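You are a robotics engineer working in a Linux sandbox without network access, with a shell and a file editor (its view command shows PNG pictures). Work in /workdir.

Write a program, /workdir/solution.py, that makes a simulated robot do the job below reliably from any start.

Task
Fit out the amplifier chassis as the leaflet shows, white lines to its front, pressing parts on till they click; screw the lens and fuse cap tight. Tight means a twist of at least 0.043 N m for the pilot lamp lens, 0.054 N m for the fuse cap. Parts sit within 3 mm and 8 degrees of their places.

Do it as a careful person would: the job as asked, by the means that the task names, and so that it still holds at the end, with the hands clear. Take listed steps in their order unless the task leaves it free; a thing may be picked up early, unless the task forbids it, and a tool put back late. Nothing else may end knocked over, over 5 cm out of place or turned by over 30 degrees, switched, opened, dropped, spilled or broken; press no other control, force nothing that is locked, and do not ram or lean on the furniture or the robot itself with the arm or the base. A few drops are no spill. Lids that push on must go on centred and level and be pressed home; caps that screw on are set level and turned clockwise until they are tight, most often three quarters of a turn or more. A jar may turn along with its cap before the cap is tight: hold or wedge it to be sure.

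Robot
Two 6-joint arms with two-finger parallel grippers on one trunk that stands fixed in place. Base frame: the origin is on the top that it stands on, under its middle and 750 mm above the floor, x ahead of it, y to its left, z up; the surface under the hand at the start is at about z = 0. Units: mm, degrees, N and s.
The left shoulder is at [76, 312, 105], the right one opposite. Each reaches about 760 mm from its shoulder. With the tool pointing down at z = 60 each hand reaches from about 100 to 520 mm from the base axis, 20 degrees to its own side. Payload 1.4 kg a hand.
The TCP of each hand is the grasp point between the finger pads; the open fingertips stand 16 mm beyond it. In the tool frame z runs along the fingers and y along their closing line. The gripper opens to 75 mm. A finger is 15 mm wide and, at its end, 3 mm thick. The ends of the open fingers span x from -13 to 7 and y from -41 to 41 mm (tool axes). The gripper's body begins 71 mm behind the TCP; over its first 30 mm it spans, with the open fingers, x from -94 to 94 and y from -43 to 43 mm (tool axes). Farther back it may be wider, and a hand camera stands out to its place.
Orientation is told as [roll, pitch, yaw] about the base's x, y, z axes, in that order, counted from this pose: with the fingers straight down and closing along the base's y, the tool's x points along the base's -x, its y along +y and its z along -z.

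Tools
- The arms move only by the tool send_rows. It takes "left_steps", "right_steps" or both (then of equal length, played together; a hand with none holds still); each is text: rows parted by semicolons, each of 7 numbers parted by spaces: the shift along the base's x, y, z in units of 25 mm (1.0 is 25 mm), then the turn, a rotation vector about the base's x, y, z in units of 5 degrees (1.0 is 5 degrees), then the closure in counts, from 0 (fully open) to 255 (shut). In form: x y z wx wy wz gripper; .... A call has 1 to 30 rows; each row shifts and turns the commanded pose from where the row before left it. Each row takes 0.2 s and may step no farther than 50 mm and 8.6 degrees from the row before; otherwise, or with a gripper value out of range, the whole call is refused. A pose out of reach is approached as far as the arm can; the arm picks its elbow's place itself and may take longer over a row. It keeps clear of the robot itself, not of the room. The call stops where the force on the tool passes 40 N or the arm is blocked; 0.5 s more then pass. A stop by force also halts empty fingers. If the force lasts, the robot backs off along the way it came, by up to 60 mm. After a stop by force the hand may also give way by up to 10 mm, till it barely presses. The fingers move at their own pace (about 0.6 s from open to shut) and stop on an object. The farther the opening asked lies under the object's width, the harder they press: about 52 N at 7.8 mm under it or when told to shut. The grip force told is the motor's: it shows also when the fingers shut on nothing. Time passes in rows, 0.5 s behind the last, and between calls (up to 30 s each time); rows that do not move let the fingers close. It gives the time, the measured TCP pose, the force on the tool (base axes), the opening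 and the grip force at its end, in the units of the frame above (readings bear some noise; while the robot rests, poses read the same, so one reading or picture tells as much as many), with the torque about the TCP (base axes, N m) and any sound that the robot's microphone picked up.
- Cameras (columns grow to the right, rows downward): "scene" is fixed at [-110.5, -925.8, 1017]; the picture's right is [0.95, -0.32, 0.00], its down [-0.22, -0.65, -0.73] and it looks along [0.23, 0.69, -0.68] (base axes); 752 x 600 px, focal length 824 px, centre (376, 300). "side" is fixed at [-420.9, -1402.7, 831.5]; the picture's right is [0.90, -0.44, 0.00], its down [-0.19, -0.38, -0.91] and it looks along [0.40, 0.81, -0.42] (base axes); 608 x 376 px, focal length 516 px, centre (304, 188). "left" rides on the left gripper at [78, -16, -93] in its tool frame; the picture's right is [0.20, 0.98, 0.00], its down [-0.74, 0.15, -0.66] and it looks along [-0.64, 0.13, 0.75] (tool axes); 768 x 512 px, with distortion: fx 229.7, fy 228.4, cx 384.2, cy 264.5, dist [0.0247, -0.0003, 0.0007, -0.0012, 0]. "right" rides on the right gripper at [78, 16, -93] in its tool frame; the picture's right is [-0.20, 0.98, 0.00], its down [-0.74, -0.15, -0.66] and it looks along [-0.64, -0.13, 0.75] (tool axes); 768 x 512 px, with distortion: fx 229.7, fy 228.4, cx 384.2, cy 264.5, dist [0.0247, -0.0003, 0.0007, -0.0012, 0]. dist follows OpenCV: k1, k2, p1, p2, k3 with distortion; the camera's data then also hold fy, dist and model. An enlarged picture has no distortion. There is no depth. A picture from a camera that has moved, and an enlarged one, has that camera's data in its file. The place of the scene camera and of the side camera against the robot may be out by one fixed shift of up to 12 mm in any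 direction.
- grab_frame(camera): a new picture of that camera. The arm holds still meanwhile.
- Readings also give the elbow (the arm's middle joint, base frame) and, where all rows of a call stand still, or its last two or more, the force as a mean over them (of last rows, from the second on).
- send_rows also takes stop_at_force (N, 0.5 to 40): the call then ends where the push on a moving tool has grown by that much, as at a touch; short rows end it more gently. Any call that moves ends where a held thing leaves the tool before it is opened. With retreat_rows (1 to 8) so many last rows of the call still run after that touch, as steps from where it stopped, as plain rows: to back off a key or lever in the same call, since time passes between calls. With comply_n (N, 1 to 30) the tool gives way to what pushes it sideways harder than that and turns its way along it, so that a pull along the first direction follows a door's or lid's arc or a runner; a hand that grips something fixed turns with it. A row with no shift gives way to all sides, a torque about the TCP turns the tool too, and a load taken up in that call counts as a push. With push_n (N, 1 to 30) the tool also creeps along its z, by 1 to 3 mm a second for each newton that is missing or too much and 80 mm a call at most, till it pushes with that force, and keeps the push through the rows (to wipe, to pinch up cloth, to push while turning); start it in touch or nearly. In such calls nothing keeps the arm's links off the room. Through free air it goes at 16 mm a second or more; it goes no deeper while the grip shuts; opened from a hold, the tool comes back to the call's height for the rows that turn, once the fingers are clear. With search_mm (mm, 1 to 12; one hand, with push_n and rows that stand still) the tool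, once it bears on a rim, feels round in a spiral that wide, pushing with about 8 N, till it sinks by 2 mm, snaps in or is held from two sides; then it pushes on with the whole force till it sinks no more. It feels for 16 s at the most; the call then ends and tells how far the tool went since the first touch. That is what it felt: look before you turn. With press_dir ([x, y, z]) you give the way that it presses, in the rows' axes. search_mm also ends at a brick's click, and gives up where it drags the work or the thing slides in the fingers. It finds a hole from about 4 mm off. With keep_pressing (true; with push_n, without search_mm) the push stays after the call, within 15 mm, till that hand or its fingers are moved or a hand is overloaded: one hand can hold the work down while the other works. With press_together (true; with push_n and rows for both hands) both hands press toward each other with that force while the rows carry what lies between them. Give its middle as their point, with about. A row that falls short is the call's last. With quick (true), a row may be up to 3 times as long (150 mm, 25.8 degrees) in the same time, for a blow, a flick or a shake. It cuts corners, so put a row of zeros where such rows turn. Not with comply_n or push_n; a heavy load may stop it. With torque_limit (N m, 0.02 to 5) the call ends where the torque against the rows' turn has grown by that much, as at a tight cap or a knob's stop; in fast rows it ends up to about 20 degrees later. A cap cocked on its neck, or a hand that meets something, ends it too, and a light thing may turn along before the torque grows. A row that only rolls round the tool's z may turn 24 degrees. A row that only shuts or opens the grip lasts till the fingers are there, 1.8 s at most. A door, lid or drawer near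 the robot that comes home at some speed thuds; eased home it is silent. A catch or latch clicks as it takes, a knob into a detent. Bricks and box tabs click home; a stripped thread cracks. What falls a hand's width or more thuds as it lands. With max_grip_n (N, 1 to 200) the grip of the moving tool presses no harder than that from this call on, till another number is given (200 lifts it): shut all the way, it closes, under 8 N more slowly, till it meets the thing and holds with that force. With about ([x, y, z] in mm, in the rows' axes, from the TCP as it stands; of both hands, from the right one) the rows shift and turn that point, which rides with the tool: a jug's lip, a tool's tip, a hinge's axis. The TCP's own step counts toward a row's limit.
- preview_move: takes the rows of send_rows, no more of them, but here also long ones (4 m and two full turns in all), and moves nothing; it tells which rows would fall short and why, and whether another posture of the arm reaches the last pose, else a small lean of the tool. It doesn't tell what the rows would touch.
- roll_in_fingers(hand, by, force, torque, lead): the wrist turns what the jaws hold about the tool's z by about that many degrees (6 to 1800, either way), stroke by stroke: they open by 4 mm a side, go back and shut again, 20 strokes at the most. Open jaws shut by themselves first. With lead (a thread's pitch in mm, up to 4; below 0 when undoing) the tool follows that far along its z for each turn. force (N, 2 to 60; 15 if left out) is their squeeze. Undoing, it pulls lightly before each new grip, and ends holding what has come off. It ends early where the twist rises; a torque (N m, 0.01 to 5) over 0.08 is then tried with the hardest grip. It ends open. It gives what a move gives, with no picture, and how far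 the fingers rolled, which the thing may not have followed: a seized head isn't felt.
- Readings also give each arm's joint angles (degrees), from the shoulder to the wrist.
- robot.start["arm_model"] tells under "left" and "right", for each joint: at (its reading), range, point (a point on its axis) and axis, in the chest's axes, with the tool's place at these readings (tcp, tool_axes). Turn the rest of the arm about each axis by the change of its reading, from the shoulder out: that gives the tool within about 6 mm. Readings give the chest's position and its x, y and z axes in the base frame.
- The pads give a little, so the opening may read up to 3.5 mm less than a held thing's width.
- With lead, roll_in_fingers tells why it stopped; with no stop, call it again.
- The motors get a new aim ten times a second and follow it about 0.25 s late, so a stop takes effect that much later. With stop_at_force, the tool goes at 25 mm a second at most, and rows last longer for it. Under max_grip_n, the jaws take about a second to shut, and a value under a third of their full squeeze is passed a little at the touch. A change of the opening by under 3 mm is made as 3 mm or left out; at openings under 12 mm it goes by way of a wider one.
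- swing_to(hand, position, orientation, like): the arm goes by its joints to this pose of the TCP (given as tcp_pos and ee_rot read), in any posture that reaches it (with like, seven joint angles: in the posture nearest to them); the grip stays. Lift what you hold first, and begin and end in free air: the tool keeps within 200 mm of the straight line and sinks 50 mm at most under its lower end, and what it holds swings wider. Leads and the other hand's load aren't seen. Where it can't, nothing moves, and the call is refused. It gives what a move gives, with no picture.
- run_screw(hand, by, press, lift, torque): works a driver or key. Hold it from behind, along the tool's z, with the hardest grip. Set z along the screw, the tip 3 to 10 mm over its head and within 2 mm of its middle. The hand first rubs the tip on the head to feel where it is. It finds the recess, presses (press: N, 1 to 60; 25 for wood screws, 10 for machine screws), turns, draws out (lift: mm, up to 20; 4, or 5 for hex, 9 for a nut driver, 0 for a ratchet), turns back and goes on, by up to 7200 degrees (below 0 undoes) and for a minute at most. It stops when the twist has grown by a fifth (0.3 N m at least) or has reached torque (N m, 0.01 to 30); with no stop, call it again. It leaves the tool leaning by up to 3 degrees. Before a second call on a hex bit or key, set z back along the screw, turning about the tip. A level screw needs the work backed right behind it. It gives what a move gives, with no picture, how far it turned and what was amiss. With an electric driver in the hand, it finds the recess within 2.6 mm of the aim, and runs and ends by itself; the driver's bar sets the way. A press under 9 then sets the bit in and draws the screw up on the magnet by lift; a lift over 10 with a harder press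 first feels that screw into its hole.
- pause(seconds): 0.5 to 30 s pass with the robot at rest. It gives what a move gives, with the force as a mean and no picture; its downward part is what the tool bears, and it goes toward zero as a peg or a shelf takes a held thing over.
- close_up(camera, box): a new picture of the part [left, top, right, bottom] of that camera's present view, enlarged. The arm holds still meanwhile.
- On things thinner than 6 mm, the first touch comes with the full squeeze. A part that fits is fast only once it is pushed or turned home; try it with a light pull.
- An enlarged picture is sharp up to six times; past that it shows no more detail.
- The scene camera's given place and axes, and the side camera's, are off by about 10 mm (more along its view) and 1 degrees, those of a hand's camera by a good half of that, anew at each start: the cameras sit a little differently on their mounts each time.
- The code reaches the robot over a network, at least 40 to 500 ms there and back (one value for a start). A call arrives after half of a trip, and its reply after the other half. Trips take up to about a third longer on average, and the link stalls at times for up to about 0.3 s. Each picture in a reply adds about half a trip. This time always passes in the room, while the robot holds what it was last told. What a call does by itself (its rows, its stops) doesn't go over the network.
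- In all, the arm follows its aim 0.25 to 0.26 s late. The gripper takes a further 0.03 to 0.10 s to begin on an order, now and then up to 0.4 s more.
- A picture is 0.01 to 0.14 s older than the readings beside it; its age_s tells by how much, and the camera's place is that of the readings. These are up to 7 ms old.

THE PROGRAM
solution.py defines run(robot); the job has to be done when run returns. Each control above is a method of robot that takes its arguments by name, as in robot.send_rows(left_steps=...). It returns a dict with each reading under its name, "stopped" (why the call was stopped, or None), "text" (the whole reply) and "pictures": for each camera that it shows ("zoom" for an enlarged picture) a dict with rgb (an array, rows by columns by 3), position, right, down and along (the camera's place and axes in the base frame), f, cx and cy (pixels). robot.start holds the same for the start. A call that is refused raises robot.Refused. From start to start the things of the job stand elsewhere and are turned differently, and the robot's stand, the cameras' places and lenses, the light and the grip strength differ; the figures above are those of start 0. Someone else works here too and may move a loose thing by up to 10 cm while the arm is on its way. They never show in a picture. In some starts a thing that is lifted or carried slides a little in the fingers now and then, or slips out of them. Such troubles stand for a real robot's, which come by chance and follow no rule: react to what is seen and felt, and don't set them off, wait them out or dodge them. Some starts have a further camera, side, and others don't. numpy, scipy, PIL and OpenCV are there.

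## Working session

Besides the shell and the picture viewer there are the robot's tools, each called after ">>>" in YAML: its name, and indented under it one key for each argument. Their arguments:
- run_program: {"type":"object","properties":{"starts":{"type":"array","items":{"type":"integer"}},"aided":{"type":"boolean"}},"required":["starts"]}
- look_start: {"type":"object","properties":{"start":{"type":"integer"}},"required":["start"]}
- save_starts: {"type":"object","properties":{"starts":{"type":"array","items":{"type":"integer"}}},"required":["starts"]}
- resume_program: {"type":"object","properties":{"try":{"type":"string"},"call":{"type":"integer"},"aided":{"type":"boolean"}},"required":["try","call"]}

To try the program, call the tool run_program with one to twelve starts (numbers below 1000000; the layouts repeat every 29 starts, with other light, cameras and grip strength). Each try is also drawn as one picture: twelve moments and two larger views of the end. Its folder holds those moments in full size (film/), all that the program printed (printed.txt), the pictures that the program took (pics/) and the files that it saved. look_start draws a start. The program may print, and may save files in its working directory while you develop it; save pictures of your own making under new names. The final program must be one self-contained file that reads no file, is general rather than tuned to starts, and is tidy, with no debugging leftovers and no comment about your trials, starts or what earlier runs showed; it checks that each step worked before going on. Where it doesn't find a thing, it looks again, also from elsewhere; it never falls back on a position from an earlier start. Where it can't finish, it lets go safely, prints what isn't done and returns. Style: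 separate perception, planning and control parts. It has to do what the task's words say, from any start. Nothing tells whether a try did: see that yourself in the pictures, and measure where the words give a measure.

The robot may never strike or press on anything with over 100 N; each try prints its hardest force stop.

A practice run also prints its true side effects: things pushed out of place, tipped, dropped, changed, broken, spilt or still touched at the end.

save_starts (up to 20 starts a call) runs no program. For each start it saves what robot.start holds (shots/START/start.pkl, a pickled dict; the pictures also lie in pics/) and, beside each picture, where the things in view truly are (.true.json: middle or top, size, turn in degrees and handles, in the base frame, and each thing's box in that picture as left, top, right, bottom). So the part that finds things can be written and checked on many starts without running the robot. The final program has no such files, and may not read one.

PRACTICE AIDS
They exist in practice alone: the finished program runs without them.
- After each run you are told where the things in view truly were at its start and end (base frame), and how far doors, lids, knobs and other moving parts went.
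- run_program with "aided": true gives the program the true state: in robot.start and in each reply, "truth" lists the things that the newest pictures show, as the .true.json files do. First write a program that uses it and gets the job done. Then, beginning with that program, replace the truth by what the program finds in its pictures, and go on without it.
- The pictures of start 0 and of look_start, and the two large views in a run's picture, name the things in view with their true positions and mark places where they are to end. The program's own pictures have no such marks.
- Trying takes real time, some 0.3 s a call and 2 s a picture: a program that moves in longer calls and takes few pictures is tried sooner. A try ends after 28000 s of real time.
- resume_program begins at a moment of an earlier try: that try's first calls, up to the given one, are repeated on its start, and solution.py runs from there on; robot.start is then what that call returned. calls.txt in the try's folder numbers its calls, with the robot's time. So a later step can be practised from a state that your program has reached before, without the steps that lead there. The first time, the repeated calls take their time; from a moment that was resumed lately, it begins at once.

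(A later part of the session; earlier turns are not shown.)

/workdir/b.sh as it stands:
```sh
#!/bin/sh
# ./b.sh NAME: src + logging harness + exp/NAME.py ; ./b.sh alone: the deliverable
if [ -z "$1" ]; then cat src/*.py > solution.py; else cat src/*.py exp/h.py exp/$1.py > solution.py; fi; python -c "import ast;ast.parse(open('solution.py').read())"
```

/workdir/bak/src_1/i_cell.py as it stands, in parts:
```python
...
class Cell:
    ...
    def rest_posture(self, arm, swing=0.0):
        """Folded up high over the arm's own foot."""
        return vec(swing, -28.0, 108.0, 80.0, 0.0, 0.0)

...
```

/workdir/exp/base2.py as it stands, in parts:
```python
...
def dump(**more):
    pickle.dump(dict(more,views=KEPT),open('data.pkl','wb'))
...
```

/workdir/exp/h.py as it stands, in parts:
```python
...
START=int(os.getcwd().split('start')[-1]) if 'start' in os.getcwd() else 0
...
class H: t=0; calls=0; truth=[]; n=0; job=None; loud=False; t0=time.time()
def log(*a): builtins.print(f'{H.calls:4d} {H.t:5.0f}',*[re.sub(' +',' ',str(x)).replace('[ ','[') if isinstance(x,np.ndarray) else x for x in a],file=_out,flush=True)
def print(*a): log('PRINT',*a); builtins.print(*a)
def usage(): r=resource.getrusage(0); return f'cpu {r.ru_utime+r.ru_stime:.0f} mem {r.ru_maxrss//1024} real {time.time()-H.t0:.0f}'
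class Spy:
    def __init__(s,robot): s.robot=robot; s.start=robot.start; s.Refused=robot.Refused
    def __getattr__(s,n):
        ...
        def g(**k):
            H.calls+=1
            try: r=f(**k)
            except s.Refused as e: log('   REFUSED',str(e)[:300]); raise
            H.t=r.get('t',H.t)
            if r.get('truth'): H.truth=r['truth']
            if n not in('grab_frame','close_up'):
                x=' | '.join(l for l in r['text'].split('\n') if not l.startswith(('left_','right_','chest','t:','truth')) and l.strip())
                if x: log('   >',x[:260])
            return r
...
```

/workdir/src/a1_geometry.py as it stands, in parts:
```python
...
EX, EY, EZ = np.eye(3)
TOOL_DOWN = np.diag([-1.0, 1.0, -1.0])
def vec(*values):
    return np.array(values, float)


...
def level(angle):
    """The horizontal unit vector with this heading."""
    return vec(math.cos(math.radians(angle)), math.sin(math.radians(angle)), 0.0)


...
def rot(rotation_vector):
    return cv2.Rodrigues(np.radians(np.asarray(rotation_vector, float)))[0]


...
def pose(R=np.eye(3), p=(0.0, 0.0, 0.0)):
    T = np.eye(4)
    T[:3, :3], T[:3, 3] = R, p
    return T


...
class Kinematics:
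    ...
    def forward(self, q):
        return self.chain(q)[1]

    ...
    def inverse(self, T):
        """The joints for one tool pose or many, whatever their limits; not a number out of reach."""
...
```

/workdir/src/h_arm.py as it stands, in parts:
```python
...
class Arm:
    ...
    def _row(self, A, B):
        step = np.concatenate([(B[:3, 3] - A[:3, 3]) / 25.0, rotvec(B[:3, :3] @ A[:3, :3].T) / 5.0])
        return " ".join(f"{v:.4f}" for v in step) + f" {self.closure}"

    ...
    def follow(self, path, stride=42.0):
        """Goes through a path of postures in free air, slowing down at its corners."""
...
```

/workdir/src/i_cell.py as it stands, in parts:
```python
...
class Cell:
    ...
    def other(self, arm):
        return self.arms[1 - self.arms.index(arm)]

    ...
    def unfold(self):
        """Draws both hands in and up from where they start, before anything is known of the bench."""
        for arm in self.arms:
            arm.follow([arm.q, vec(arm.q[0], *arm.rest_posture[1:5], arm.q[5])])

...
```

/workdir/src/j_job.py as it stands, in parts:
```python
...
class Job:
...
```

```bash
cd /workdir && cat > l.sh <<'EOF'
#!/bin/sh
# ./l.sh RUN START [from] [to] [width]
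grep -v "joints allow a turn" runs/$1_start$2/log.txt | grep -v "^ *[0-9]* *[0-9]*      [a-z]* .* sc[0-9]*$" | cut -c1-${5:-170} | sed -n "${3:-1},${4:-9999}p"
EOF
./l.sh 024 94 1 140
```

```text
  43    63    travel off 1.6/0.3 26s [12.2 -28.3 108.5 79.7 0.2 -0.1] [12. -28. 108. 80. 0. 0.]
  43    63 SURVEY left [0.1 0. 1.1 -2.6 1.6 1.1] missing {'fuse': 1} cpu 29 mem 320 real 201
  79   108 SURVEY right [-0. 0.8 0.5 -1.7 -0.5 2.7] missing {'fuse': 1} cpu 43 mem 320 real 328
  79   108 SEAT shaft 1 red knob cpu 43 mem 320 real 328
  79   108  TAKE left park c21.2 [-14.8 -247.3 18.8] t0 lean25 h22 gap19 tool25>25 to [-95. 430. 9.] t0
  80   116    travel off 10.8/1.5 8s [-72. 48.4 50. 60.8 -15.1 -35.8] [-72. 49.7 49.7 61.3 -15.3 -36.1]
  81   116    model moved [0.9 -0.9 1. ]
  82   116   again #16 cam0.8 True moved 1.8 like 0.81 red knob [ -13.6 -247.8 17.5] t0.0 l57 | err [ 1.7 -0.8 -0.5] t0 dl-0
  85   119     settle 13.0/1.7 > 12.9/1.7 in 2
  86   120 PRINT red knob: the fingers met something on their way to the red knob
  87   122  TAKE left park c22.1 [-13.6 -247.8 17.5] t0 lean25 h23 gap19 tool25>25 to [-95. 430. 9.] t0
  88   125    travel off 37.0/11.3 3s [-72.3 49.6 43.1 64.8 -16.2 -43.5] [-73. 56.8 36.5 72.8 -20.7 -53.2]
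  90   125   again #17 cam0.4 True moved 0.9 like 0.81 red knob [ -14.3 -247.3 17.6] t0.0 l58 | err [ 1. -0.3 -0.4] t0 dl1
  93   128     settle 36.5/11.2 > 36.4/11.2 in 2
  94   128 PRINT red knob: the fingers met something on their way to the red knob
  94   128  TAKE left park c22.4 [-14.3 -247.3 17.6] t0 lean25 h22 gap19 tool25>25 to [-95. 430. 9.] t0
  95   131    travel off 38.6/19.1 3s [-72.3 50. 42.5 65.3 -16.3 -43. ] [-71.2 46.8 55.8 55.5 -10.6 -23.7]
  97   131   again #18 cam0.4 True moved 0.1 like 0.81 red knob [ -14.2 -247.3 17.7] t0.0 l60 | err [ 1.1 -0.3 -0.3] t0 dl3
 101   136 PRINT red knob: the fingers met something on their way to the red knob
 101   136  TAKE left park c22.4 [-14.2 -247.3 17.7] t0 lean25 h23 gap19 tool25>25 to [-95. 430. 9.] t0
 102   140    travel off 14.3/8.8 5s [-71.7 48.2 50.4 59.2 -14.1 -31.6] [-72.4 51. 47.7 63.3 -17. -40.6]
 104   140   again #19 cam0.4 True moved 1.2 like 0.83 red knob [ -13.4 -248.1 17.2] t0.0 l55 | err [ 1.9 -1.1 -0.8] t0 dl-2
 107   143     settle 14.8/8.7 > 14.8/8.7 in 2
 108   144 PRINT red knob: the fingers met something on their way to the red knob
 108   144  TAKE left park c22.8 [-13.4 -248.1 17.2] t0 lean25 h23 gap19 tool25>25 to [-95. 430. 9.] t0
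 109   147    travel off 13.7/19.0 3s [-71.7 48.5 50.2 59.4 -14.2 -31.7] [-73. 55.9 38.5 71.1 -20.3 -51.7]
 111   147   again #20 cam0.3 True moved 0.4 like 0.84 red knob [ -13.4 -247.7 17.5] t0.0 l57 | err [ 1.9 -0.7 -0.5] t0 dl-0
 114   149     settle 13.6/19.0 > 13.6/19.0 in 2
 115   151 PRINT red knob: the fingers met something on their way to the red knob
 115   151  TAKE left park c22.6 [-13.4 -247.7 17.5] t0 lean25 h22 gap19 tool25>25 to [-95. 430. 9.] t0
 116   154    travel off 6.0/0.6 4s [-70.9 47.5 55.9 55.1 -9.9 -22.3] [-71. 46.6 56.1 55.1 -9.9 -22.2]
 118   154   again #21 unplaced cam0.0 True moved 2.1 like 0.61 red knob [ -11.6 -247. 18.2] t0.0 l27? | err [3.7 0. 0.2] t0 dl-30
 122   158 PRINT red knob: the fingers met something on their way to the red knob
 122   158  TAKE left park c24.1 [-11.6 -247. 18.2] t0 lean25 h22 gap19 tool25>25 to [-95. 430. 9.] t0
 125   164   again #22 cam0.4 True moved 2.2 like 0.77 red knob [ -13.5 -247.6 17.2] t0.0 l57 | err [ 1.8 -0.6 -0.8] t0 dl-0
 128   166     settle 5.5/0.7 > 5.5/0.7 in 2
 130   168     settle 3.8/0.5 > 2.5/0.4 in 1
 131   169   grip moved [0.1 -0.4 -0.6] foot[-13.5 -247.6 7.9] t0.0 F[0.2 -0.7 -0.6] Mz0.00 gap21.9 g58 aim[-1.4 0.9 2.8]
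 132   170   taken True foot[-12.9 -247. 15.2] t0.4 F[0.9 -3.3 0. ] Mz0.01 gap21.9 g58 aim[-0.5 -0.4 17.7]
 135   174    > stops so far: 1, the hardest at 40 N
 135   174 PRINT red knob: the red knob has left the fingers
 135   174  SEARCH red knob [-87.7 -258.2 28.9]
 136   180    travel off 13.7/2.4 6s [11.6 -28.6 111.2 78.2 -2.1 1. ] [12. -28. 108. 80. 0. 0.]
 142   184  searched True ['red knob [ -84.7 -275.8 19.1] t169.5 l-7? | err [0.6 3.2 1.1] t0 dl-80']
 142   184  TAKE right park c26.5 [-43.7 -394.4 19.6] t0 lean12 h22 gap19 tool12>12 to [-95. -230. 9.] t0
 145   188   again #25 unplaced cam0.0 True moved 2.2 like 0.83 red knob [ -45.2 -394.7 18. ] t0.0 l-139
 149   192   grip moved [0.2 -0.1 -0.3] foot[-45.2 -394.7 8.7] t0.0 F[-0.3 -0.3 -0.3] Mz-0.02 gap17.9 g58 aim[-0.3 0.3 0.6]
 150   193   taken True foot[-45.9 -393.7 31.1] t0.3 F[0. -0.7 -0.9] Mz0.03 gap17.9 g58 aim[0.6 -1.1 2.7]
 154   205   inhand #26 cam0.4  by [0.6 -0.3 -1.1] like 0.91 red knob [ -94.8 -227.8 33.1] t0.3 l84
 155   207     glide 1 foot[-94.6 -231.1 7.2] t0.2 F[-1.6 0.4 4.2] Mz0.02 gap17.9 g58 aim[-0.4 1.1 -2.2]
 156   208     glide 1 foot[-94.8 -230.9 7.4] t0.2 F[0.9 0.6 0.6] Mz0.02 gap17.9 g58 aim[-0.1 0.7 -0.5]
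 156   208   touch_down None
 157   209   release foot[-94.8 -230.9 7.4] t0.2 F[0.9 0.6 0.6] Mz0.02 gap17.9 g58 aim[-0.1 0.7 -0.5] moved [-0.1 -0.7 -0.7]
 158   210  TAKE left SEAT c10.0 [-94.9 -230.8 16.7] t0 lean12 h21 gap19 tool12>12 to [-59. 165. 61.] t0
 162   223   again #27 cam0.2 True moved 1.3 like 0.82 red knob [ -94.6 -231.6 17.6] t0.0 l89
 165   227   grip moved [-0.1 0.1 -0.3] foot[-94.6 -231.6 8.3] t0.0 F[1.7 1.6 0.7] Mz0.01 gap17.9 g58 aim[0.8 0.2 -0.1]
 166   228   taken True foot[-96. -231.5 30.5] t0.1 F[-0.5 -0.3 -0.1] Mz-0.02 gap17.9 g58 aim[0.6 0. 2.8]
 169   233   inhand #28 cam0.5  by [-0.1 -0.2 -1.2] like 0.71 red knob [-58.9 163.6 86.4] t0.9 l-177
 172   236     glide 1 foot[-58.1 165.8 65.4] t0.3 F[0.7 0.1 -0.5] Mz0.00 gap17.9 g58 aim[-0.7 -0.8 -0.4]
 172   236   slip_past True
 173   237   press 12 foot[-58.5 165.9 60.3] t0.2 F[1.1 0.2 6.9] Mz0.00 gap17.9 g58 aim[-10. 4.9 -7.6] 
 174   239   press 20 foot[-58. 166.6 57.5] t0.2 F[0.2 -1. 15.5] Mz0.03 gap17.9 g58 aim[-17.8 8.5 -17.9] CLICK
 176   241   release foot[-57.6 165.9 59.5] t0.4 F[-1.6 -0.9 3.5] Mz0.03 gap17.9 g58 aim[-1.2 -0.9 -2. ] moved [-0.9 0.4 -0.9]
 179   242   onseat #29 cam0.6 True like 0.72 red knob [-59. 165. 70.3] t0.0 l180
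 179   242 SEAT shaft 2 black knob cpu 67 mem 320 real 552
 179   242  TAKE right SEAT c8.0 [6.2 -434.2 19.5] t0 lean12 h20 gap19 tool12>12 to [-59. 117. 61.] t0
 183   248   again #30 cam0.3 True moved 1.6 like 0.79 black kno [ 6.1 -434.4 17.9] t0.0 l177
 186   251     settle 2.3/0.3 > 1.4/0.4 in 1
 187   252   grip moved [-0. 0.2 -0.1] foot[6.1 -434.4 8.6] t0.0 F[-0.3 -0.1 0.6] Mz-0.03 gap21.9 g58 aim[0.3 -0.8 1.4]
 188   253   taken True foot[5.4 -433.4 30.4] t0.2 F[-1.2 0.4 -1.7] Mz-0.04 gap21.9 g58 aim[0.6 -1.1 3.2]
 192   262   inhand #31 cam0.1  by [-0.8 -0.9 0.9] like 0.74 black kno [-55.9 115. 90.1] t0.8 l-173
 197   267     glide 1 foot[-60. 117.4 73.5] t0.5 F[0.7 1.6 3.6] Mz0.01 gap21.9 g58 aim[1.2 -0.4 -8.5]
 198   273     glide 26 foot[-59.4 117.9 73.4] t0.7 F[-0.1 0.3 2.2] Mz0.00 gap21.9 g58 aim[0.5 -0.8 -6.9]
 199   278     glide 26 foot[-59.4 117.4 73.6] t0.6 F[2.2 0.1 3. ] Mz0.00 gap21.9 g58 aim[0.3 -0.3 -7.1]
 200   284     glide 26 foot[-58.6 117.8 73.6] t0.8 F[0.9 1.2 1.6] Mz0.02 gap21.9 g58 aim[-0.4 -0.6 -7.2]
 201   290     glide 26 foot[-57.8 117.8 73.3] t0.8 F[0.8 -0.3 1.1] Mz0.03 gap21.9 g58 aim[-1.2 -0.6 -6.9]
 202   296     glide 26 foot[-58.6 117.4 73.6] t0.7 F[1.7 2.5 1.2] Mz-0.01 gap21.9 g58 aim[0. -0.3 -7.2]
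 203   302     glide 26 foot[-58.4 118.1 73.4] t0.6 F[0.7 1.6 2.4] Mz0.02 gap21.9 g58 aim[-0.1 -1.2 -6.9]
 203   302   slip_past False
 204   304     glide 1 foot[-58.9 117.9 85.7] t0.7 F[1.1 1.1 -0.5] Mz0.05 gap21.9 g58 aim[-0.4 -0.7 -4.4]
 204   304   is_stuck False
 208   306   inhand #32 cam0.2  by [-0.1 0.1 0.3] like 0.77 black kno [-57.7 115.9 87.9] t0.2 l-176
 208   306 PRINT black knob: the black knob has slid in the fingers
 211   307   inhand #33 cam0.3  by [0.6 -1.8 -0.3] like 0.83 black kno [-56.6 112.5 87.4] t0.2 l175
 211   307 PRINT black knob: no place is found for the black knob
 214   308   inhand #34 cam0.2  by [-0.4 -0.2 -0.6] like 0.85 black kno [-56.2 111.2 87.4] t0.9 l178
 214   308 PRINT black knob: no place is found for the black knob
 217   310   inhand #35 cam0.4  by [0.9 -0.7 -0.5] like 0.82 black kno [-55.7 110.3 86.8] t1.4 l178
 220   316   inhand #36 unplaced cam0.0  by [-1.4 -0.1 -0.8] like 0.87 black kno [ 40.5 -439.9 31.6] t1.6 l-127
 221   318     glide 1 foot[39.4 -440.3 7.1] t0.1 F[0.3 0.9 2.9] Mz-0.01 gap21.9 g58 aim[0.3 -0.3 -2.1]
 222   319     glide 1 foot[39.3 -440.1 7.4] t0.2 F[-0.6 -0.5 -0.9] Mz-0.01 gap21.9 g59 aim[0.6 0.1 -0.6]
 222   319   touch_down None
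 223   320   release foot[39.3 -440.1 7.4] t0.2 F[-0.6 -0.5 -0.9] Mz-0.01 gap21.9 g59 aim[0.6 0.1 -0.6] moved [0.2 -0.3 -0.4]
 224   321  TAKE right park c23.5 [17.2 -343.4 19.5] t0 lean0 h23 gap19 tool0>0 to [-65. -425. 9.] t0
 227   331   again #37 unplaced cam0.0 True moved 1.5 like 0.79 black kno [ 18. -342.9 18.4] t0.0 l-168 | err [1.3 0.1 0.4] t0 dl2
 230   334   grip moved [-0.6 0.5 -0.5] foot[18. -342.9 9.1] t0.0 F[0. 0.9 0.2] Mz0.04 gap17.9 g58 aim[1.1 -0.4 -0.3]
 231   336   taken True foot[15. -342.6 32.1] t0.6 F[-0.7 0.1 -1.2] Mz0.02 gap17.9 g58 aim[1.8 -0.6 2. ]
 234   340   inhand #38 cam0.4  by [-0.1 -1.3 -0.1] like 0.87 black kno [ -64.1 -424.8 34. ] t0.7 l104 | err [1.2 0.2 0. ] t1 dl3
 235   342     glide 1 foot[-63.5 -425.5 8.5] t0.3 F[0.6 0.5 4.6] Mz0.02 gap17.9 g58 aim[-1.4 0.7 -3.5]
 236   342     glide 1 foot[-64.1 -425.4 8.9] t0.4 F[0. -0.1 0.3] Mz-0.02 gap17.9 g58 aim[-1.1 0.1 -0.7]
 236   342   touch_down None
 237   343   release foot[-64.1 -425.4 8.9] t0.4 F[0. -0.1 0.3] Mz-0.02 gap17.9 g58 aim[-1.1 0.1 -0.7] moved [0.2 0. -0.1]
 238   344  TAKE right SEAT c9.9 [-64. -425.3 18.2] t0 lean12 h20 gap19 tool12>12 to [-59. 117. 61.] t0
 241   350   again #39 cam0.2 True moved 0.9 like 0.87 black kno [ -64.6 -425.1 17.5] t0.0 l102 | err [ 0.7 -0.1 -0.5] t0 dl1
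 245   354     settle 1.8/0.6 > 1.6/0.3 in 1
 246   356   grip moved [0.8 -0.8 1.5] foot[-64.6 -425.1 8.2] t0.0 F[0.4 -0.9 0.5] Mz0.01 gap17.9 g58 aim[-1.2 -0.7 -1.3]
 247   357   taken True foot[-64.6 -424.8 31.1] t0.2 F[0.4 0.3 -1.4] Mz0.01 gap17.9 g58 aim[0.6 -0.6 2.1]
 250   364   inhand #40 cam0.8  by [-1.5 -0.3 0.2] like 0.78 black kno [-58.2 115.7 90.4] t1.3 l-180 | err [ 0.1 -0.3 -0.6] t1 dl1
 253   367     glide 1 foot[-59.2 117.1 62.4] t0.5 F[-0.3 0.7 0.9] Mz0.01 gap17.9 g58 aim[0.2 -0.4 2.6]
 253   367   slip_past True
 254   368   press 12 foot[-58.7 115.6 59.2] t1.2 F[-0.7 -0.3 11.7] Mz0.00 gap17.9 g58 aim[5.8 -22.2 -45. ] 
 255   370   press 20 foot[-58.7 114.5 57.3] t1.4 F[-0.9 -2. 19.4] Mz0.00 gap17.9 g58 aim[8.4 -39.9 -75.6] 
 256   372   press 28 foot[-59.1 112.1 48.9] t2.1 F[-0.9 -1.6 25.7] Mz0.01 gap17.9 g57 aim[10.5 -58.5 -96. ] CLICK
 258   376   release foot[-60.6 117.8 60.1] t0.8 F[1.3 0. 3.8] Mz0.06 gap17.9 g58 aim[0.9 -0.4 -11.3] moved [0.1 0.4 -0.4]
 261   377   onseat #41 cam0.3 True like 0.79 black kno [-59. 117. 70.3] t0.0 l179 | err [ 0.3 0. -0.7] t0 dl0
 261   377 SEAT shaft 3 black knob cpu 78 mem 320 real 832
 261   377  TAKE right SEAT c7.0 [59.5 -246.6 18.5] t0 lean12 h21 gap19 tool12>12 to [-59. 69. 61.] t0
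 265   388   again #42 unplaced cam0.0 True moved 0.9 like 0.80 black kno [ 59.5 -245.9 17.9] t0.0 l84 | err [ 0.8 0.1 -0.1] t0 dl3
 268   391     settle 2.3/0.4 > 1.9/0.4 in 1
 269   392   grip moved [0.6 -0.2 1.2] foot[59.5 -245.9 8.6] t0.0 F[-1.5 -0.6 0.5] Mz-0.01 gap17.9 g58 aim[0. 0. 0.6]
 270   394   taken True foot[57.8 -246.1 29.9] t0.5 F[-0.8 -0.1 -1.2] Mz0.04 gap17.9 g58 aim[1.5 -0.1 3.7]
 273   399   inhand #43 cam0.2  by [0.4 0.7 -0.2] like 0.87 black kno [-57.3 68.9 92. ] t0.4 l-177 | err [ 0. 0.9 -1. ] t1 dl2
 277   403     glide 1 foot[-59.3 69.6 65.4] t0.1 F[0.1 0.7 0.3] Mz0.00 gap17.9 g58 aim[0.4 -0.7 -0.4]
 277   403   slip_past True
 278   405   press 12 foot[-58.8 68.7 60.5] t0.7 F[0.1 0.6 9.2] Mz0.03 gap17.9 g58 aim[-4.5 -14.9 -30.8] 
 279   406   press 20 foot[-59.1 68.6 58.2] t0.5 F[0. 2. 18.8] Mz0.00 gap17.9 g59 aim[-7.6 -27.1 -55.8] CLICK
 281   409   release foot[-59.2 69.8 60.8] t0.4 F[0.2 0.6 -1.2] Mz0.02 gap17.9 g58 aim[0.2 -0.8 -2.6] moved [0.1 0.2 0.7]
 284   410   onseat #44 cam0.4 True like 0.81 black kno [-59. 69. 70.3] t0.0 l177 | err [ 0.3 0. -0.7] t0 dl-1
 284   410 SEAT shaft 4 black knob cpu 80 mem 320 real 897
 284   410  TAKE right SEAT c6.5 [39.3 -440.1 16.7] t0 lean0 h22 gap19 tool0>0 to [-59. 21. 61.] t0
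 286   419    travel off 5.7/0.8 9s [-28.7 -2.5 123.1 60.5 1.9 96.1] [-29.2 -2. 124.1 59.5 1.3 95.9]
 288   419   again #45 unplaced cam0.0 True moved 0.8 like 0.87 black kno [ 39. -439.8 17.3] t0.0 l-132
 293   424     settle 1.7/0.3 > 1.5/0.1 in 1
 294   425   grip moved [-0.1 0. 0.1] foot[39. -439.8 8. ] t0.0 F[0.1 0.1 0. ] Mz0.02 gap17.9 g58 aim[0.8 -0.5 1.1]
 295   426   taken True foot[37.5 -437.9 30.5] t0.2 F[0.9 -1.3 0.5] Mz0.04 gap17.9 g58 aim[0.6 -1.3 2.5]
 299   437   inhand #46 cam0.5  by [0.4 0.4 -0.4] like 0.94 black kno [-56.9 19.9 90.4] t1.0 l180
 303   440     settle 1.0/0.3 > 2.1/0.3 in 3
 304   442     glide 1 foot[-60. 21.9 70. ] t0.2 F[0.1 1. 2.4] Mz0.00 gap17.9 g58 aim[1.4 -1. -5. ]
 305   448     glide 26 foot[-60. 21.5 64.9] t0.3 F[0.4 0.6 0.8] Mz-0.01 gap17.9 g58 aim[1. -0.4 -1.9]
 305   448   slip_past True
```

```bash
cd /workdir && ls runs/024_start94 | head -20; sed -n 78,90p runs/024_start94/calls.txt | cut -c1-300; grep "joints allow" runs/024_start94/log.txt | sed -n 28,45p | cut -c1-300; grep -h "   >" runs/024*/log.txt | cut -c12- | sed 's/[-0-9.]\+/N/g' | sort | uniq -c | sort -rn | head -20
```

```text
calls.txt
ck_179.pkl
ck_261.pkl
ck_284.pkl
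ck_79.pkl
film
film.png
log.txt
pics
printed.txt
solution.py
views.pkl
78 94.5 s close_up
79 107.7 s send_rows
80 116.1 s send_rows
81 116.2 s grab_frame
82 116.4 s close_up
83 117.4 s send_rows
84 118.1 s send_rows
85 118.9 s send_rows
86 120.0 s send_rows
87 121.6 s send_rows
88 124.9 s send_rows
89 124.9 s grab_frame
90 125.1 s close_up
  79   108    > right joints allow a turn about the tool's z of: [130.0, -130.0]
  80   116    > left hand out of reach, approached as far as the arm can: row 29 (row 29: the arm would meet the other arm; short by 6.0 mm and 1.0 degrees) | left joints allow a turn about the tool's z of: [0.0, -80.0]
  83   117    > left hand out of reach, approached as far as the arm can: row 1 (row 1: the arm would meet the other arm; short by 6.0 mm and 1.0 degrees) | left joints allow a turn about the tool's z of: [0.0, -80.0]
  84   118    > left hand out of reach, approached as far as the arm can: row 1 (row 1: the arm would meet the other arm; short by 5.0 mm and 1.0 degrees) | left joints allow a turn about the tool's z of: [0.0, -80.0]
  85   119    > left hand out of reach, approached as far as the arm can: row 1 (row 1: the arm would meet the other arm; short by 4.0 mm and 1.0 degrees) | left joints allow a turn about the tool's z of: [0.0, -80.0]
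  86   120    > left joints allow a turn about the tool's z of: [0.0, -80.0]
  87   122    > left joints allow a turn about the tool's z of: [0.0, -80.0]
  88   125    > left hand out of reach, approached as far as the arm can: row 4 (row 4: the arm would meet the other arm; short by 5.0 mm and 2.0 degrees) | left joints allow a turn about the tool's z of: [0.0, -70.0]
  91   126    > left hand out of reach, approached as far as the arm can: row 1 (row 1: the arm would meet the other arm; short by 7.0 mm and 2.0 degrees) | left joints allow a turn about the tool's z of: [0.0, -70.0]
  92   127    > left hand out of reach, approached as far as the arm can: row 1 (row 1: the arm would meet the other arm; short by 6.0 mm and 2.0 degrees) | left joints allow a turn about the tool's z of: [0.0, -70.0]
  93   128    > left hand out of reach, approached as far as the arm can: row 1 (row 1: the arm would meet the other arm; short by 6.0 mm and 2.0 degrees) | left joints allow a turn about the tool's z of: [0.0, -70.0]
  94   128    > left hand out of reach, approached as far as the arm can: row 1 (row 1: the arm would meet the other arm; short by 6.0 mm and 0.0 degrees) | left joints allow a turn about the tool's z of: [0.0, -70.0]
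  95   131    > left hand out of reach, approached as far as the arm can: row 1 (row 1: the arm would meet the other arm; short by 3.0 mm and 2.0 degrees) | left joints allow a turn about the tool's z of: [0.0, -70.0]
  98   133    > left joints allow a turn about the tool's z of: [10.0, -90.0]
  99   134    > left joints allow a turn about the tool's z of: [10.0, -90.0]
 100   135    > left joints allow a turn about the tool's z of: [10.0, -90.0]
 101   136    > left joints allow a turn about the tool's z of: [10.0, -90.0]
 102   140    > left hand out of reach, approached as far as the arm can: row 8 (row 8: the arm would meet the other arm; short by 8.0 mm and 5.0 degrees) | left joints allow a turn about the tool's z of: [0.0, -80.0]
   1022    > left joints allow a turn about the tool's z of: [N, N]
    323    > right joints allow a turn about the tool's z of: [N, N]
    110    > right joints allow a turn about the tool's z of: [N, N] | stops so far: N, the hardest at N N
     24    > left hand out of reach, approached as far as the arm can: row N (row N: the arm would meet the other arm; short by N mm and N degrees) | left joints allow a turn about the tool's z of: [N, N]
     16    > left joints allow a turn about the tool's z of: [N, N] | heard: snap
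     15    > left joints allow a turn about the tool's z of: [N, N] | stops so far: N, the hardest at N N
     11    > left hand out of reach, approached as far as the arm can: row N (row N: the arm would meet the robot's body; short by N mm and N degrees) | left joints allow a turn about the tool's z of: [N, N]
      3    > right joints allow a turn about the tool's z of: [N, N] | heard: snap | stops so far: N, the hardest at N N
      2    > right joints allow a turn about the tool's z of: [N, N] | stopped in row N (right hand): the torque grew by the amount asked; the commanded pose is now the measured one
      2    > left joints allow a turn about the tool's z of: [N, N] | stopped in row N (left hand): the torque grew by the amount asked; the commanded pose is now the measured one
      1    > stops so far: N, the hardest at N N
      1    > right hand out of reach, approached as far as the arm can: row N (row N: the arm would meet the robot's body; short by N mm and N degrees) | right joints allow a turn about the tool's z of: [N, N]
      1    > left joints allow a turn about the tool's z of: [N, N] | stops so far: N, the hardest at N N | stopped in row N (left hand): the force on the tool passed its limit at N N (the readings are from after the stop); the commanded pose is now the measured o
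      1    > left joints allow a turn about the tool's z of: [N, N] | heard: snap | stops so far: N, the hardest at N N
```

```bash
cd /workdir && ./l.sh 024 99 4 40; echo; ./l.sh 024 87 4 40
```

```text
  79    99 SEAT shaft 1 red knob cpu 41 mem 315 real 266
  79    99  TAKE left park c18.5 [33.3 -232.9 19.4] t0 lean0 h22 gap19 tool0>0 to [25. -245. 9.] t0
  83   108   again #16 unplaced cam0.0 True moved 2.7 like 0.75 red knob [ 31. -231.9 18.5] t0.0 l-54 | err [-1.7 1.1 0.5] t0 dl1
  88   113   grip moved [0.2 0.4 -0.4] foot[31. -231.9 9.2] t0.0 F[0.7 -0.4 1.1] Mz0.00 gap18.0 g52 aim[-0.1 -0.2 -0.1]
  89   114   taken True foot[31.1 -232.2 31.5] t0.3 F[2. -2.5 0.6] Mz-0.04 gap18.0 g51 aim[0. 0.7 2.7]
  91   117    model moved [1.3 -0.6 0.9]
  92   117   inhand #17 cam0.2 SLID by [0.2 0.9 -1. ] like 0.79 red knob [ 24.7 -244.9 32.8] t9.5 l73? | err [0. 0.1 0.8] t0 dl87
  93   119     glide 1 foot[27.2 -243.9 11.6] t0.7 F[-1.1 0.8 0.3] Mz-0.03 gap18.0 g51 aim[-1.3 -0.6 -6.6]
  94   120     glide 1 foot[27.6 -244.3 13.1] t0.7 F[-1.1 2.1 -0.5] Mz0.01 gap18.0 g51 aim[-2.4 -0.6 -1.8]
  94   120   touch_down None
  95   121   release foot[27.6 -244.3 13.1] t0.7 F[-1.1 2.1 -0.5] Mz0.01 gap18.0 g51 aim[-2.4 -0.6 -1.8] moved [-1.1 -0.3 -0.4]
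  95   121 PRINT red knob: a pose is out of the left arm's reach
  95   121 PRINT red knob: a pose is out of the left arm's reach
  95   121 PRINT red knob: a pose is out of the left arm's reach
  95   121 PRINT red knob: a pose is out of the left arm's reach
  95   121 PRINT red knob: a pose is out of the left arm's reach
  95   121 PRINT red knob: a pose is out of the left arm's reach
  95   121 PRINT red knob: a pose is out of the left arm's reach
  95   121 PRINT red knob: a pose is out of the left arm's reach
  95   121 PRINT red knob: a pose is out of the left arm's reach
  95   121 PRINT red knob: a pose is out of the left arm's reach
  95   121 PRINT red knob: a pose is out of the left arm's reach
  95   121 PRINT red knob: a pose is out of the left arm's reach
  95   121 PRINT red knob: a pose is out of the left arm's reach
  95   121 PRINT red knob: a pose is out of the left arm's reach
  95   121 PRINT red knob: a pose is out of the left arm's reach
  95   121 PRINT red knob: a pose is out of the left arm's reach
  95   121 PRINT Stopped: the red knob could not be fitted.
  96   128 PRINT LEFT ['shaft 1', 'shaft 2', 'shaft 3', 'shaft 4'] cpu 44 mem 315 real 327

  79   139 SURVEY right [-0.2 0.8 -0.2 -2.1 -2.2 -1.7] missing {'fuse': 1, 'red knob': 1} cpu 41 mem 320 real 350
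  79   139 SEAT shaft 1 red knob cpu 41 mem 320 real 350
  79   139  TAKE right park c19.4 [68.6 -244.9 19.3] t0 lean40 h21 gap19 tool40>40 to [-65. -245. 9.] t0
  82   143   again #16 unplaced cam0.0 True moved 5.2 like 0.67 red knob [ 69.2 -240.7 16.3] t0.0 l-134 | err [ 1.5 4.3 -1.7] t0 dl1
  85   148   grip moved [-0.2 0.5 -0.1] foot[69.2 -240.7 7. ] t0.0 F[-0.7 -0.3 2.6] Mz0.06 gap18.5 g52 aim[-0.2 -1.3 -0.8]
  86   150   taken True foot[68.6 -240.4 29.6] t0.1 F[0.8 -0.3 0.6] Mz-0.01 gap18.5 g52 aim[0.4 -0.2 2.4]
  87   154    travel off 6.8/0.4 4s [56.8 -40.4 154.3 29.7 17.7 22.7] [57.5 -41. 155.6 29.6 18.3 23.4]
  89   154   inhand #17 unplaced cam0.0  by [0.1 0.4 0.5] like 0.46 red knob [ -61.8 -241.4 38. ] t0.5 l-168 | err [ 4.5 1.6 -2. ] t1 dl14
  90   156     glide 1 foot[-61.9 -241.4 28.6] t0.5 F[-0.2 -0.8 0.6] Mz0.02 gap18.5 g52 aim[-3.3 -3.6 -23.6]
  91   157     glide 1 foot[-64. -243.7 48.6] t0.9 F[0.5 0.6 -0.5] Mz0.04 gap18.5 g52 aim[-1.4 -1.5 -20.4]
  91   157   touch_down None
  92   158   release foot[-64. -243.7 48.6] t0.9 F[0.5 0.6 -0.5] Mz0.04 gap18.5 g52 aim[-1.4 -1.5 -20.4] moved [0.8 0.3 1.1]
  93   160  TAKE left SEAT c6.3 [-63.8 -243.6 57.9] t1 lean12 h18 gap19 tool12>12 to [-59. 165. 61.] t0
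  97   170   again #18 cam0.2 True moved 40.8 like 0.81 red knob [ -69.5 -247. 17.6] t0.0 l178 | err [ 0.8 -1. -0.4] t0 dl0
  97   170   taken False 
  97   170  TAKE left SEAT c5.7 [-69.5 -247. 17.6] t0 lean0 h20 gap19 tool0>0 to [-59. 165. 61.] t0
 100   174   again #19 cam0.2 True moved 1.1 like 0.79 red knob [ -69. -246.4 18.3] t0.0 l178 | err [ 1.3 -0.4 0.3] t0 dl0
 105   181   grip moved [-0.2 0.5 0.4] foot[-69. -246.4 9. ] t0.0 F[-0.9 2.5 0.4] Mz-0.02 gap17.8 g52 aim[-0.3 0. -1.2]
 106   183   taken True foot[-69.3 -247.5 37.7] t0.7 F[1.1 -1.8 -0.3] Mz-0.02 gap17.8 g52 aim[0.7 1. -3.7]
 109   189   inhand #20 cam0.5 SLID by [0.1 0.4 -0.2] like 0.74 red knob [-56.3 165.8 86.6] t8.0 l179 | err [ 1. -0.2 -1.4] t0 dl-2
 114   196     glide 1 foot[-58.2 165.6 71.1] t0.4 F[1.1 0.3 7.1] Mz0.02 gap17.8 g52 aim[-0.7 -0.6 -6.1]
 115   202     glide 26 foot[-58.2 165.4 65.1] t0.3 F[-0.8 0.2 0.8] Mz-0.03 gap17.8 g52 aim[-0.8 -0.3 -1.1]
 115   202   slip_past True
 116   204   press 12 foot[-56.6 166. 63.7] t0.8 F[-0.9 1. 9.6] Mz-0.01 gap17.8 g52 aim[9.6 1.2 -11.8] 
 117   206   press 20 foot[-56.3 166. 63. ] t0.9 F[-0.4 -0.6 19.7] Mz0.04 gap17.8 g52 aim[17. 2.5 -21. ] 
 118   207   press 28 foot[-56.2 166.3 61.9] t0.9 F[-0.3 -0.1 27.2] Mz0.02 gap17.8 g52 aim[24.2 3.6 -28.9] 
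 119   209   press 35 foot[-57.7 166.7 58.3] t0.9 F[-0.6 -2.5 30.9] Mz-0.01 gap17.8 g52 aim[32. 4.6 -33.6] 
 121   213     glide 1 foot[-58.8 164.9 69.7] t0.2 F[-0.9 0.1 -0.3] Mz0.03 gap17.8 g52 aim[-0.3 0.1 0.8]
 121   213   is_stuck False
 125   216   inhand #21 cam0.2  by [-0. 0.1 0.4] like 0.70 red knob [-58.8 164.2 88.6] t1.3 l-177 | err [ 0.5 0.2 -0.4] t6 dl1
 128   221     glide 1 foot[-58.3 164.6 71.4] t0.2 F[2.6 1.4 8.6] Mz0.01 gap17.8 g52 aim[-0.7 0.3 -6.4]
 129   227     glide 26 foot[-58.3 165.3 64.6] t0.3 F[-0.1 -0.4 0.9] Mz0.02 gap17.8 g52 aim[-0.8 -0.2 -0.2]
 129   227   slip_past True
 130   229   press 12 foot[-56.2 165.6 63.1] t0.6 F[0.7 0.3 12.3] Mz-0.01 gap17.8 g52 aim[10.7 0.9 -12.2] 
 131   231   press 20 foot[-56.2 166.1 62.5] t0.9 F[-0.8 -1.9 18.3] Mz-0.02 gap17.8 g52 aim[19.2 0.9 -22. ] 
 132   233   press 28 foot[-55.8 166.2 61.7] t0.8 F[0.2 -0.8 26.8] Mz-0.03 gap17.8 g53 aim[27.4 2.3 -30.2] 
 133   235   press 35 foot[-57.6 166.5 59. ] t0.6 F[-0.9 -1.1 30.5] Mz0.03 gap17.8 g52 aim[36.1 2.5 -35.5] 
```

```bash
cd /workdir && ./l.sh 024 141 4 60 | grep -v "glide\|settle\|touch_down" | cut -c1-150 | head -40; echo; ./l.sh 024 70 4 200 | cut -c1-130 | awk 'NR<62'
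```

```text
  80   134 SURVEY right [-0. 0.5 0.5 -2.1 -0.6 -1.3] missing {'fuse': 1} cpu 42 mem 309 real 346
  80   134 SEAT first power socket power tube cpu 42 mem 309 real 346
  80   134  TAKE left park c49.5 [31.1 408.9 24.9] t92 lean94 h44 gap28 tool24>6 to [-136.7 539.2 16. ] t90
  83   139   again #16 cam0.4 True moved 0.6 like 0.90 power tub [ 31.4 408.5 24.5] t90.0 l3 | err [ 0.7 -0.5 0.5] t93
  88   146   grip moved [-0.5 0.3 -0. ] foot[29.3 447. 24.5] t90.0 F[-1.3 0.5 -0.5] Mz0.03 gap27.8 g54 aim[0.6 -0.1 1.3]
  89   149   taken True foot[31. 469.9 46.5] t89.5 F[0.8 -0.6 -1.3] Mz0.00 gap27.8 g53 aim[0.7 2.3 4.3]
  93   158   inhand #17 unplaced cam0.0  by [2. 0.6 -0.9] like 0.71 power tub [-166.4 522.5 31.4] t92.0 l-59? | err [-0.1 0.5 -0.6] t92
  96   163   release foot[-136.2 539.8 15.9] t89.9 F[-0.1 -0.2 0.3] Mz0.01 gap27.5 g51 aim[-0.6 -0.5 -0.7] moved [-0.7 0.2 -0.1]
  97   164  TAKE left park c19.6 [-169.5 520.5 16. ] t90 lean57 h59 gap28 tool34>57 to [-95. 370. 9.] t0
 100   171   again #18 unplaced cam0.0 True moved 5.4 like 0.65 power tub [-173.9 523.7 16.1] t94.0 l-56? | err [-0.6 -0.3 0.1] t93
 106   180   grip moved [-0.6 -0.2 -0.1] foot[-140.8 543.2 18.8] t94.0 F[1.2 0.5 -0.1] Mz0.01 gap27.4 g53 aim[-0.4 0.1 2.2]
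 107   182   taken True foot[-134.8 542. 39.4] t93.9 F[-0.2 0.3 -0.9] Mz-0.01 gap27.4 g53 aim[-0.9 1.1 4.7]
 110   188   inhand #19 unplaced cam0.0  by [-0.2 -1.9 -2.6] like 0.69 power tub [-95.3 369. 61.5] t0.4 l126? | err [ 0. -1. -3.5] t2 dl-44
 114   194   release foot[-94.5 370.9 6.2] t0.2 F[0.2 1.1 -1.5] Mz-0.01 gap27.3 g53 aim[-0.6 -0.7 -0.1] moved [-0.5 0.5 0.9]
 115   196  TAKE left SEAT c4.2 [-94.4 370.8 44.7] t0 lean12 h58 gap28 tool12>12 to [51. 140. 61.] t0
 116   199    travel off 41.0/106.4 3s [22.4 -65.7 158.3 45. -42.4 -33.2] [57.4 -16. 120.9 74.6 11.1 82.7]
 118   199   again #20 unplaced cam0.0 True moved 4.3 like 0.66 power tub [-92.9 374.7 44.7] t0.0 l121? | err [ 0.4 0.7 -3.3] t0 dl-50
 119   202    travel off 117.4/101.9 3s [24.6 -62.5 155.8 44.7 -39.8 -32.8] [57.1 9.1 95.4 79.3 9.2 73.5]
 121   202   again #21 unplaced cam0.0 True moved 0.8 like 0.61 power tub [-93.4 375.3 44.6] t0.0 l118? | err [-0.1 1.3 -3.4] t0 dl-53
 122   204    travel off 54.1/102.4 2s [24.7 -62.5 155.7 44.7 -39.8 -32.8] [23.8 -45.4 134.6 64.6 -10.7 57.9]
 124   204   again #22 unplaced cam0.0 True moved 0.2 like 0.63 power tub [-93.6 375.2 44.6] t0.0 l115? | err [-0.3 1.2 -3.4] t0 dl-56
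 127   209   again #23 cam0.2 True moved 2.6 like 1.07 power tub [-93.3 373.6 46.7] t0.0 l115? | err [-0. -0.4 -1.3] t0 dl-56
 130   213   again #24 cam0.1 True moved 0.8 like 0.92 power tub [-93.3 373.4 47.4] t0.0 l136? | err [ 0. -0.6 -0.6] t0 dl-35
 133   218   again #25 cam0.1 True moved 0.9 like 1.05 power tub [-92.3 373.4 47.4] t0.0 l171 | err [ 1. -0.6 -0.6] t0 dl-0
 133   218   taken False 
 133   218  TAKE left SEAT c4.2 [-92.3 373.4 47.4] t0 lean12 h51 gap28 tool12>12 to [51. 140. 61.] t0
 136   222   again #26 cam0.1 True moved 0.2 like 0.97 power tub [-92.4 373.5 47.6] t0.0 l171 | err [ 0.9 -0.5 -0.4] t0 dl-0
 139   228   grip moved [0.2 -0. 0. ] foot[-92.4 373.5 9.1] t0.0 F[-0.4 -0.3 0.5] Mz0.01 gap27.3 g53 aim[0.3 -0. -0.8]
 140   230   taken True foot[-92.7 372.7 32.7] t0.1 F[0. -0.5 -0.2] Mz-0.04 gap27.3 g53 aim[0.1 0.6 1.4]
 143   234   inhand #27 cam0.5  by [0.5 -1.2 -0.5] like 0.64 power tub [ 51.9 140.6 121.2] t0.7 l-180 | err [1.2 0.6 1.2] t1 dl1
 146   238   slip_past True
 147   240   press 12 foot[50.5 139.5 61.4] t0.6 F[-0.1 0.4 8.2] Mz-0.01 gap27.2 g53 aim[-11. 3.5 -11.5] 
 148   241   press 20 foot[51.3 140. 59.5] t0.2 F[0.6 0.2 18.6] Mz0.03 gap27.1 g53 aim[-20.4 5.2 -27.3] CLICK
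 150   244   release foot[52.1 139.9 60.4] t0.4 F[0.2 1.1 -0.4] Mz0.05 gap27.1 g53 aim[-0.8 0.1 -0.9] moved [-0.4 -0.5 -0. ]
 153   246   onseat #28 cam0.3 True like 0.68 power tub [ 51. 140. 99.5] t0.0 l-180 | err [0.3 0. 0.5] t0 dl1
 153   246 SEAT second power socket power tube cpu 53 mem 309 real 554
 153   246 PRINT power tube: no way is found to take a power tube
 153   246 PRINT power tube: no way is found to take a power tube
 153   246 PRINT power tube: no way is found to take a power tube
 153   246 PRINT power tube: no way is found to take a power tube

  79   108 SEAT fuse holder fuse cpu 41 mem 321 real 288
  79   108  TAKE left SEAT c6.2 [-41.8 247.2 25. ] t0 lean0 h36 gap6 tool0>0 to [-59. -160. 61.] t0
  82   112   again #16 cam0.2 True moved 1.1 like 0.48 fuse [-40.8 247.2 25.2] t6.3 | err [1.5 0.2 0.2] t0
  88   119   grip moved [-0.3 -0.7 -0. ] foot[-39.1 247.5 9.3] t6.3 F[-0.2 -0.8 1.2] Mz0.00 gap4.9 g51 aim[0.1 1.1 1. ]
  89   120   taken True foot[-41. 244.6 30.9] t6.2 F[1.3 -1. -0.4] Mz-0.02 gap5.1 g51 aim[-0.6 1.2 3.2]
  93   130   inhand #17 cam0.2 SLID by [-1.8 -0.1 -4.4] like 0.33 fuse [ -60.7 -160.3 97.8] t6.7 | err [-2.4 -1.3 -4.2] t6
  96   133     glide 1 foot[-58.7 -160.6 75. ] t0.3 F[0.2 0.2 2.2] Mz0.01 gap4.9 g51 aim[-0.3 0.5 -3. ]
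  96   133   slip_past True
  97   134     glide 1 foot[-58.8 -161. 74.4] t1.4 F[-0.6 0.9 11.4] Mz0.00 gap4.9 g51 aim[0.4 0.3 -16.4]
  98   136     glide 1 foot[-59.7 -159.1 75.1] t0.2 F[-0.4 0.8 0.7] Mz0.00 gap4.9 g51 aim[0.7 -0.8 -1. ]
  98   136   touch_down None
  99   137     glide 1 foot[-59.1 -160.7 82.8] t0.1 F[-0.7 0.3 -0.6] Mz0.03 gap4.9 g51 aim[0.4 0.9 0.3]
  99   137   is_stuck False
 103   139   inhand #18 cam0.2  by [0.1 0.3 -0.3] like 0.13 fuse [ -58.9 -160.5 101.7] t0.8 | err [-3.6 -1.5 -4.3] t1
 105   142     glide 1 foot[-59.6 -159.8 74.7] t0.1 F[-0.1 0.4 1.4] Mz0.03 gap4.9 g51 aim[0.7 -0.2 -2.7]
 106   148     glide 26 foot[-58.9 -159.7 74.8] t0.2 F[-1.2 -1.6 8.1] Mz0.00 gap4.9 g51 aim[-0. -0.4 -7. ]
 106   148   slip_past True
 107   149     glide 1 foot[-58.9 -159.9 74.3] t1.4 F[-0.8 -0.5 9.9] Mz0.00 gap4.9 g51 aim[0.7 -0.7 -16.3]
 108   150     glide 1 foot[-60.2 -157.6 75.1] t0.3 F[0.1 -0.9 0.6] Mz0.00 gap4.9 g51 aim[1. -2.2 -1.1]
 108   150   touch_down None
 109   152     glide 1 foot[-60. -158.4 82.3] t0.3 F[0.6 0.4 0.1] Mz0.02 gap4.9 g52 aim[0.8 -1.4 0.8]
 109   152   is_stuck False
 113   154   inhand #19 cam0.4  by [-0.5 -0.2 0.2] like 0.13 fuse [ -59.4 -160.3 102.2] t0.4 | err [-4.1 -2.3 -3.8] t2
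 116   158     glide 1 foot[-59.1 -161.7 75.2] t0.4 F[0.4 -2. 1.6] Mz0.02 gap4.9 g50 aim[0.2 1.5 -3.3]
 117   164     glide 26 foot[-59.2 -162.6 75.1] t0.5 F[1.3 -1.9 4.5] Mz0.01 gap4.9 g51 aim[0.4 2.4 -6.9]
 117   164   slip_past True
 118   165     glide 1 foot[-59.3 -162.8 74.4] t1.7 F[-1. 0.1 12.1] Mz-0.03 gap4.9 g51 aim[0.9 1.8 -16.5]
 119   166     glide 1 foot[-60.3 -160.5 76. ] t0.5 F[-0.3 0.8 -0.1] Mz-0.02 gap4.9 g51 aim[1.5 0.4 -1.9]
 119   166   touch_down None
 120   168     glide 1 foot[-60. -162. 85.3] t0.3 F[-0.3 0.3 -0.4] Mz-0.02 gap4.9 g51 aim[0.8 1.8 -1.3]
 120   168   is_stuck False
 121   168 PRINT fuse: the fuse does not go onto the fuse holder
 124   169   inhand #20 cam0.1  by [0.6 0.2 -0.6] like 0.21 fuse [ -59.9 -162.7 105.8] t0.5 | err [-3.6 -1.7 -4.2] t1
 127   173   inhand #21 cam0.2  by [0.7 0.2 0.3] like 0.33 fuse [ -63.8 -244.1 39.4] t0.7 | err [-1.5 -4.1 -4.6] t1
 128   175     glide 1 foot[-64.4 -246.1 7. ] t0.5 F[-0.4 -1. 0.2] Mz-0.03 gap4.9 g51 aim[-0.1 1. -2. ]
 129   176     glide 1 foot[-64.3 -245.8 7. ] t0.4 F[-0.9 0.8 0.1] Mz-0.01 gap4.9 g51 aim[-0.5 0.6 -0.3]
 129   176   touch_down None
 130   177   release foot[-64.3 -245.8 7. ] t0.4 F[-0.9 0.8 0.1] Mz-0.01 gap4.9 g51 aim[-0.5 0.6 -0.3] moved [-1. -0.9 -0.4]
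 131   178  TAKE left SEAT c6.2 [-64.5 -245.7 23. ] t0 lean0 h36 gap6 tool0>0 to [-59. -160. 61.] t0
 134   183   again #22 cam0.4 True moved 4.3 like 0.46 fuse [ -63.5 -242.1 25. ] t0.0 | err [ 0.8 -0.1 0. ] t0
 138   188   grip moved [0.1 0.1 0. ] foot[-63.5 -242.1 9. ] t0.0 F[0.3 -1. 0.4] Mz0.01 gap4.9 g51 aim[-0.5 -0.4 0.9]
 139   189   taken True foot[-63.1 -240.1 29.3] t0.5 F[0. -0.1 0.3] Mz0.01 gap4.9 g51 aim[-0.3 -1.1 4.7]
 142   194   inhand #23 cam0.4  by [0. 0.6 -0.4] like 0.21 fuse [ -57.7 -160.7 104.8] t0.7 | err [-0.4 -0.7 -0.2] t1
 145   197     glide 1 foot[-58.7 -160.5 73. ] t0.4 F[0.4 0. -0.6] Mz0.00 gap4.9 g51 aim[-0. 0.5 -1. ]
 145   197   slip_past True
 146   199     glide 1 foot[-59. -161. 60.2] t0.6 F[-0.5 0.3 0.8] Mz-0.02 gap4.9 g51 aim[0.3 0.8 -2.2]
 147   200     glide 1 foot[-59.2 -160.4 60.6] t0.5 F[0.7 0. -0.6] Mz-0.03 gap4.9 g51 aim[0.5 0.3 -0.7]
 147   200   touch_down None
 148   201   release foot[-59.2 -160.4 60.6] t0.5 F[0.7 0. -0.6] Mz-0.03 gap4.9 g51 aim[0.5 0.3 -0.7] moved [0.1 0.1 -0.1]
 151   202   onseat #24 cam0.2 False like 0.26 fuse [ -59. -160. 77.] t0.0 | err [0.3 0. 2. ] t0
 154   207   onseat #25 cam0.3 True like 0.14 fuse [ -59. -160. 77.] t0.0 | err [0.3 0. 2. ] t0
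 154   207 SEAT pilot lamp pilot lamp lens cpu 46 mem 321 real 519
 154   207  TAKE left SEAT c23.5 [80.9 -283.4 16.5] t0 lean0 h19 gap19 tool0>0 to [-59. -95. 59.5] t0
 157   213   again #26 unplaced cam0.0 True moved 0.6 like 0.80 pilot lam [ 80.5 -283.8 16.7] t0.0 | err [ 0.8 0.2 -0.3] t0
 159   216     settle 1.3/0.4 > 1.3/0.4 in 0
 160   218   grip moved [-0.1 -0. -1.8] foot[80.5 -283.8 9.2] t0.0 F[0. 0. 0.6] Mz-0.02 gap17.7 g15 aim[-0.2 -0.4 3. ]
 161   219   taken True foot[80.1 -282.6 31.5] t0.7 F[-1. 0.8 0.4] Mz-0.02 gap17.7 g14 aim[-0.1 -0.9 2.7]
 161   219   sweep (96, -8)
 164   225   inhand #27 cam0.3  by [-0.1 1. -0.7] like 0.37 pilot lam [-59. -95.1 81. ] t0.7 | err [-0.7 -0.1 1. ] t0
 166   228     glide 1 foot[-59.2 -95. 64.4] t0.6 F[-0.4 -0.5 0.8] Mz0.01 gap17.7 g15 aim[0.2 -0.1 -3.4]
 167   234     glide 26 foot[-59.5 -95.2 63. ] t0.4 F[0.3 -0.7 5.8] Mz0.00 gap17.7 g15 aim[0.5 0.2 -5.7]
```

```bash
cd /workdir && cp -r src bak/src_3 && cat > exp/x2.py <<'EOF'
def run(robot):
    job=H.job=Job(Spy(robot)); cell=job.cell; cell.unfold()
    rnd=np.random.default_rng(START); out=[]
    arm=cell.arms[START%2]; oth=cell.other(arm); K=arm.kinematics; s=K.sign_of_side
    for a in cell.arms: a.follow([a.q,a.rest_posture])
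    for rep in range(4):
        q=oth.rest_posture.copy(); q[0]=-s*(12,12,35,60)[rep]; oth.follow([oth.q,q])
        n=0
        while n<(300,120,120,60)[rep]:
            # a target pose low over the table
            if rep==0: p=K.base*(1,1,0)+rnd.uniform(60,260)*level(s*rnd.uniform(-110,100))+rnd.uniform(10,120)*EZ
            else: p=vec(rnd.uniform(50,380),-s*rnd.uniform(-50,260),rnd.uniform(10,130))
            R=rot(level(rnd.uniform(0,360))*rnd.uniform(0,60 if rep==0 else 35))@rot(EZ*rnd.uniform(0,360))@TOOL_DOWN
            g=K.inverse(pose(R,p))
            if np.isnan(g).any() or min((g-K.low)[1:].min(),(K.high-g)[1:].min())<3 or abs(g[0])>112: continue
            n+=1
            qs=[arm.q+(g-arm.q)*t for t in np.linspace(0,1,31)**0.7]
            P=[arm.aim]+[K.forward(x) for x in qs[1:]]
            rows='; '.join(arm._row(A,B) for A,B in zip(P,P[1:]))
            try: r=robot.preview_move(**{arm.name+'_steps':rows})
            except robot.Refused as e: log('ref',e); continue
            if len(out)<6: log({k:v for k,v in r.items()})
            out.append((arm.name,np.array(qs),oth.q.copy(),r['text']))
    pickle.dump((out,robot.start['arm_model'],robot.start['chest position']),open('prev.pkl','wb'))
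EOF
sed -i "s/if not l.startswith(('left_','right_','chest','t:','truth')) and l.strip())/if not l.startswith(('left_','right_','chest','t:','truth')) and l.strip() and 'joints allow' not in l and not l.startswith('stops so far'))/" exp/h.py && ./b.sh x2
```

```text
(no output)
```

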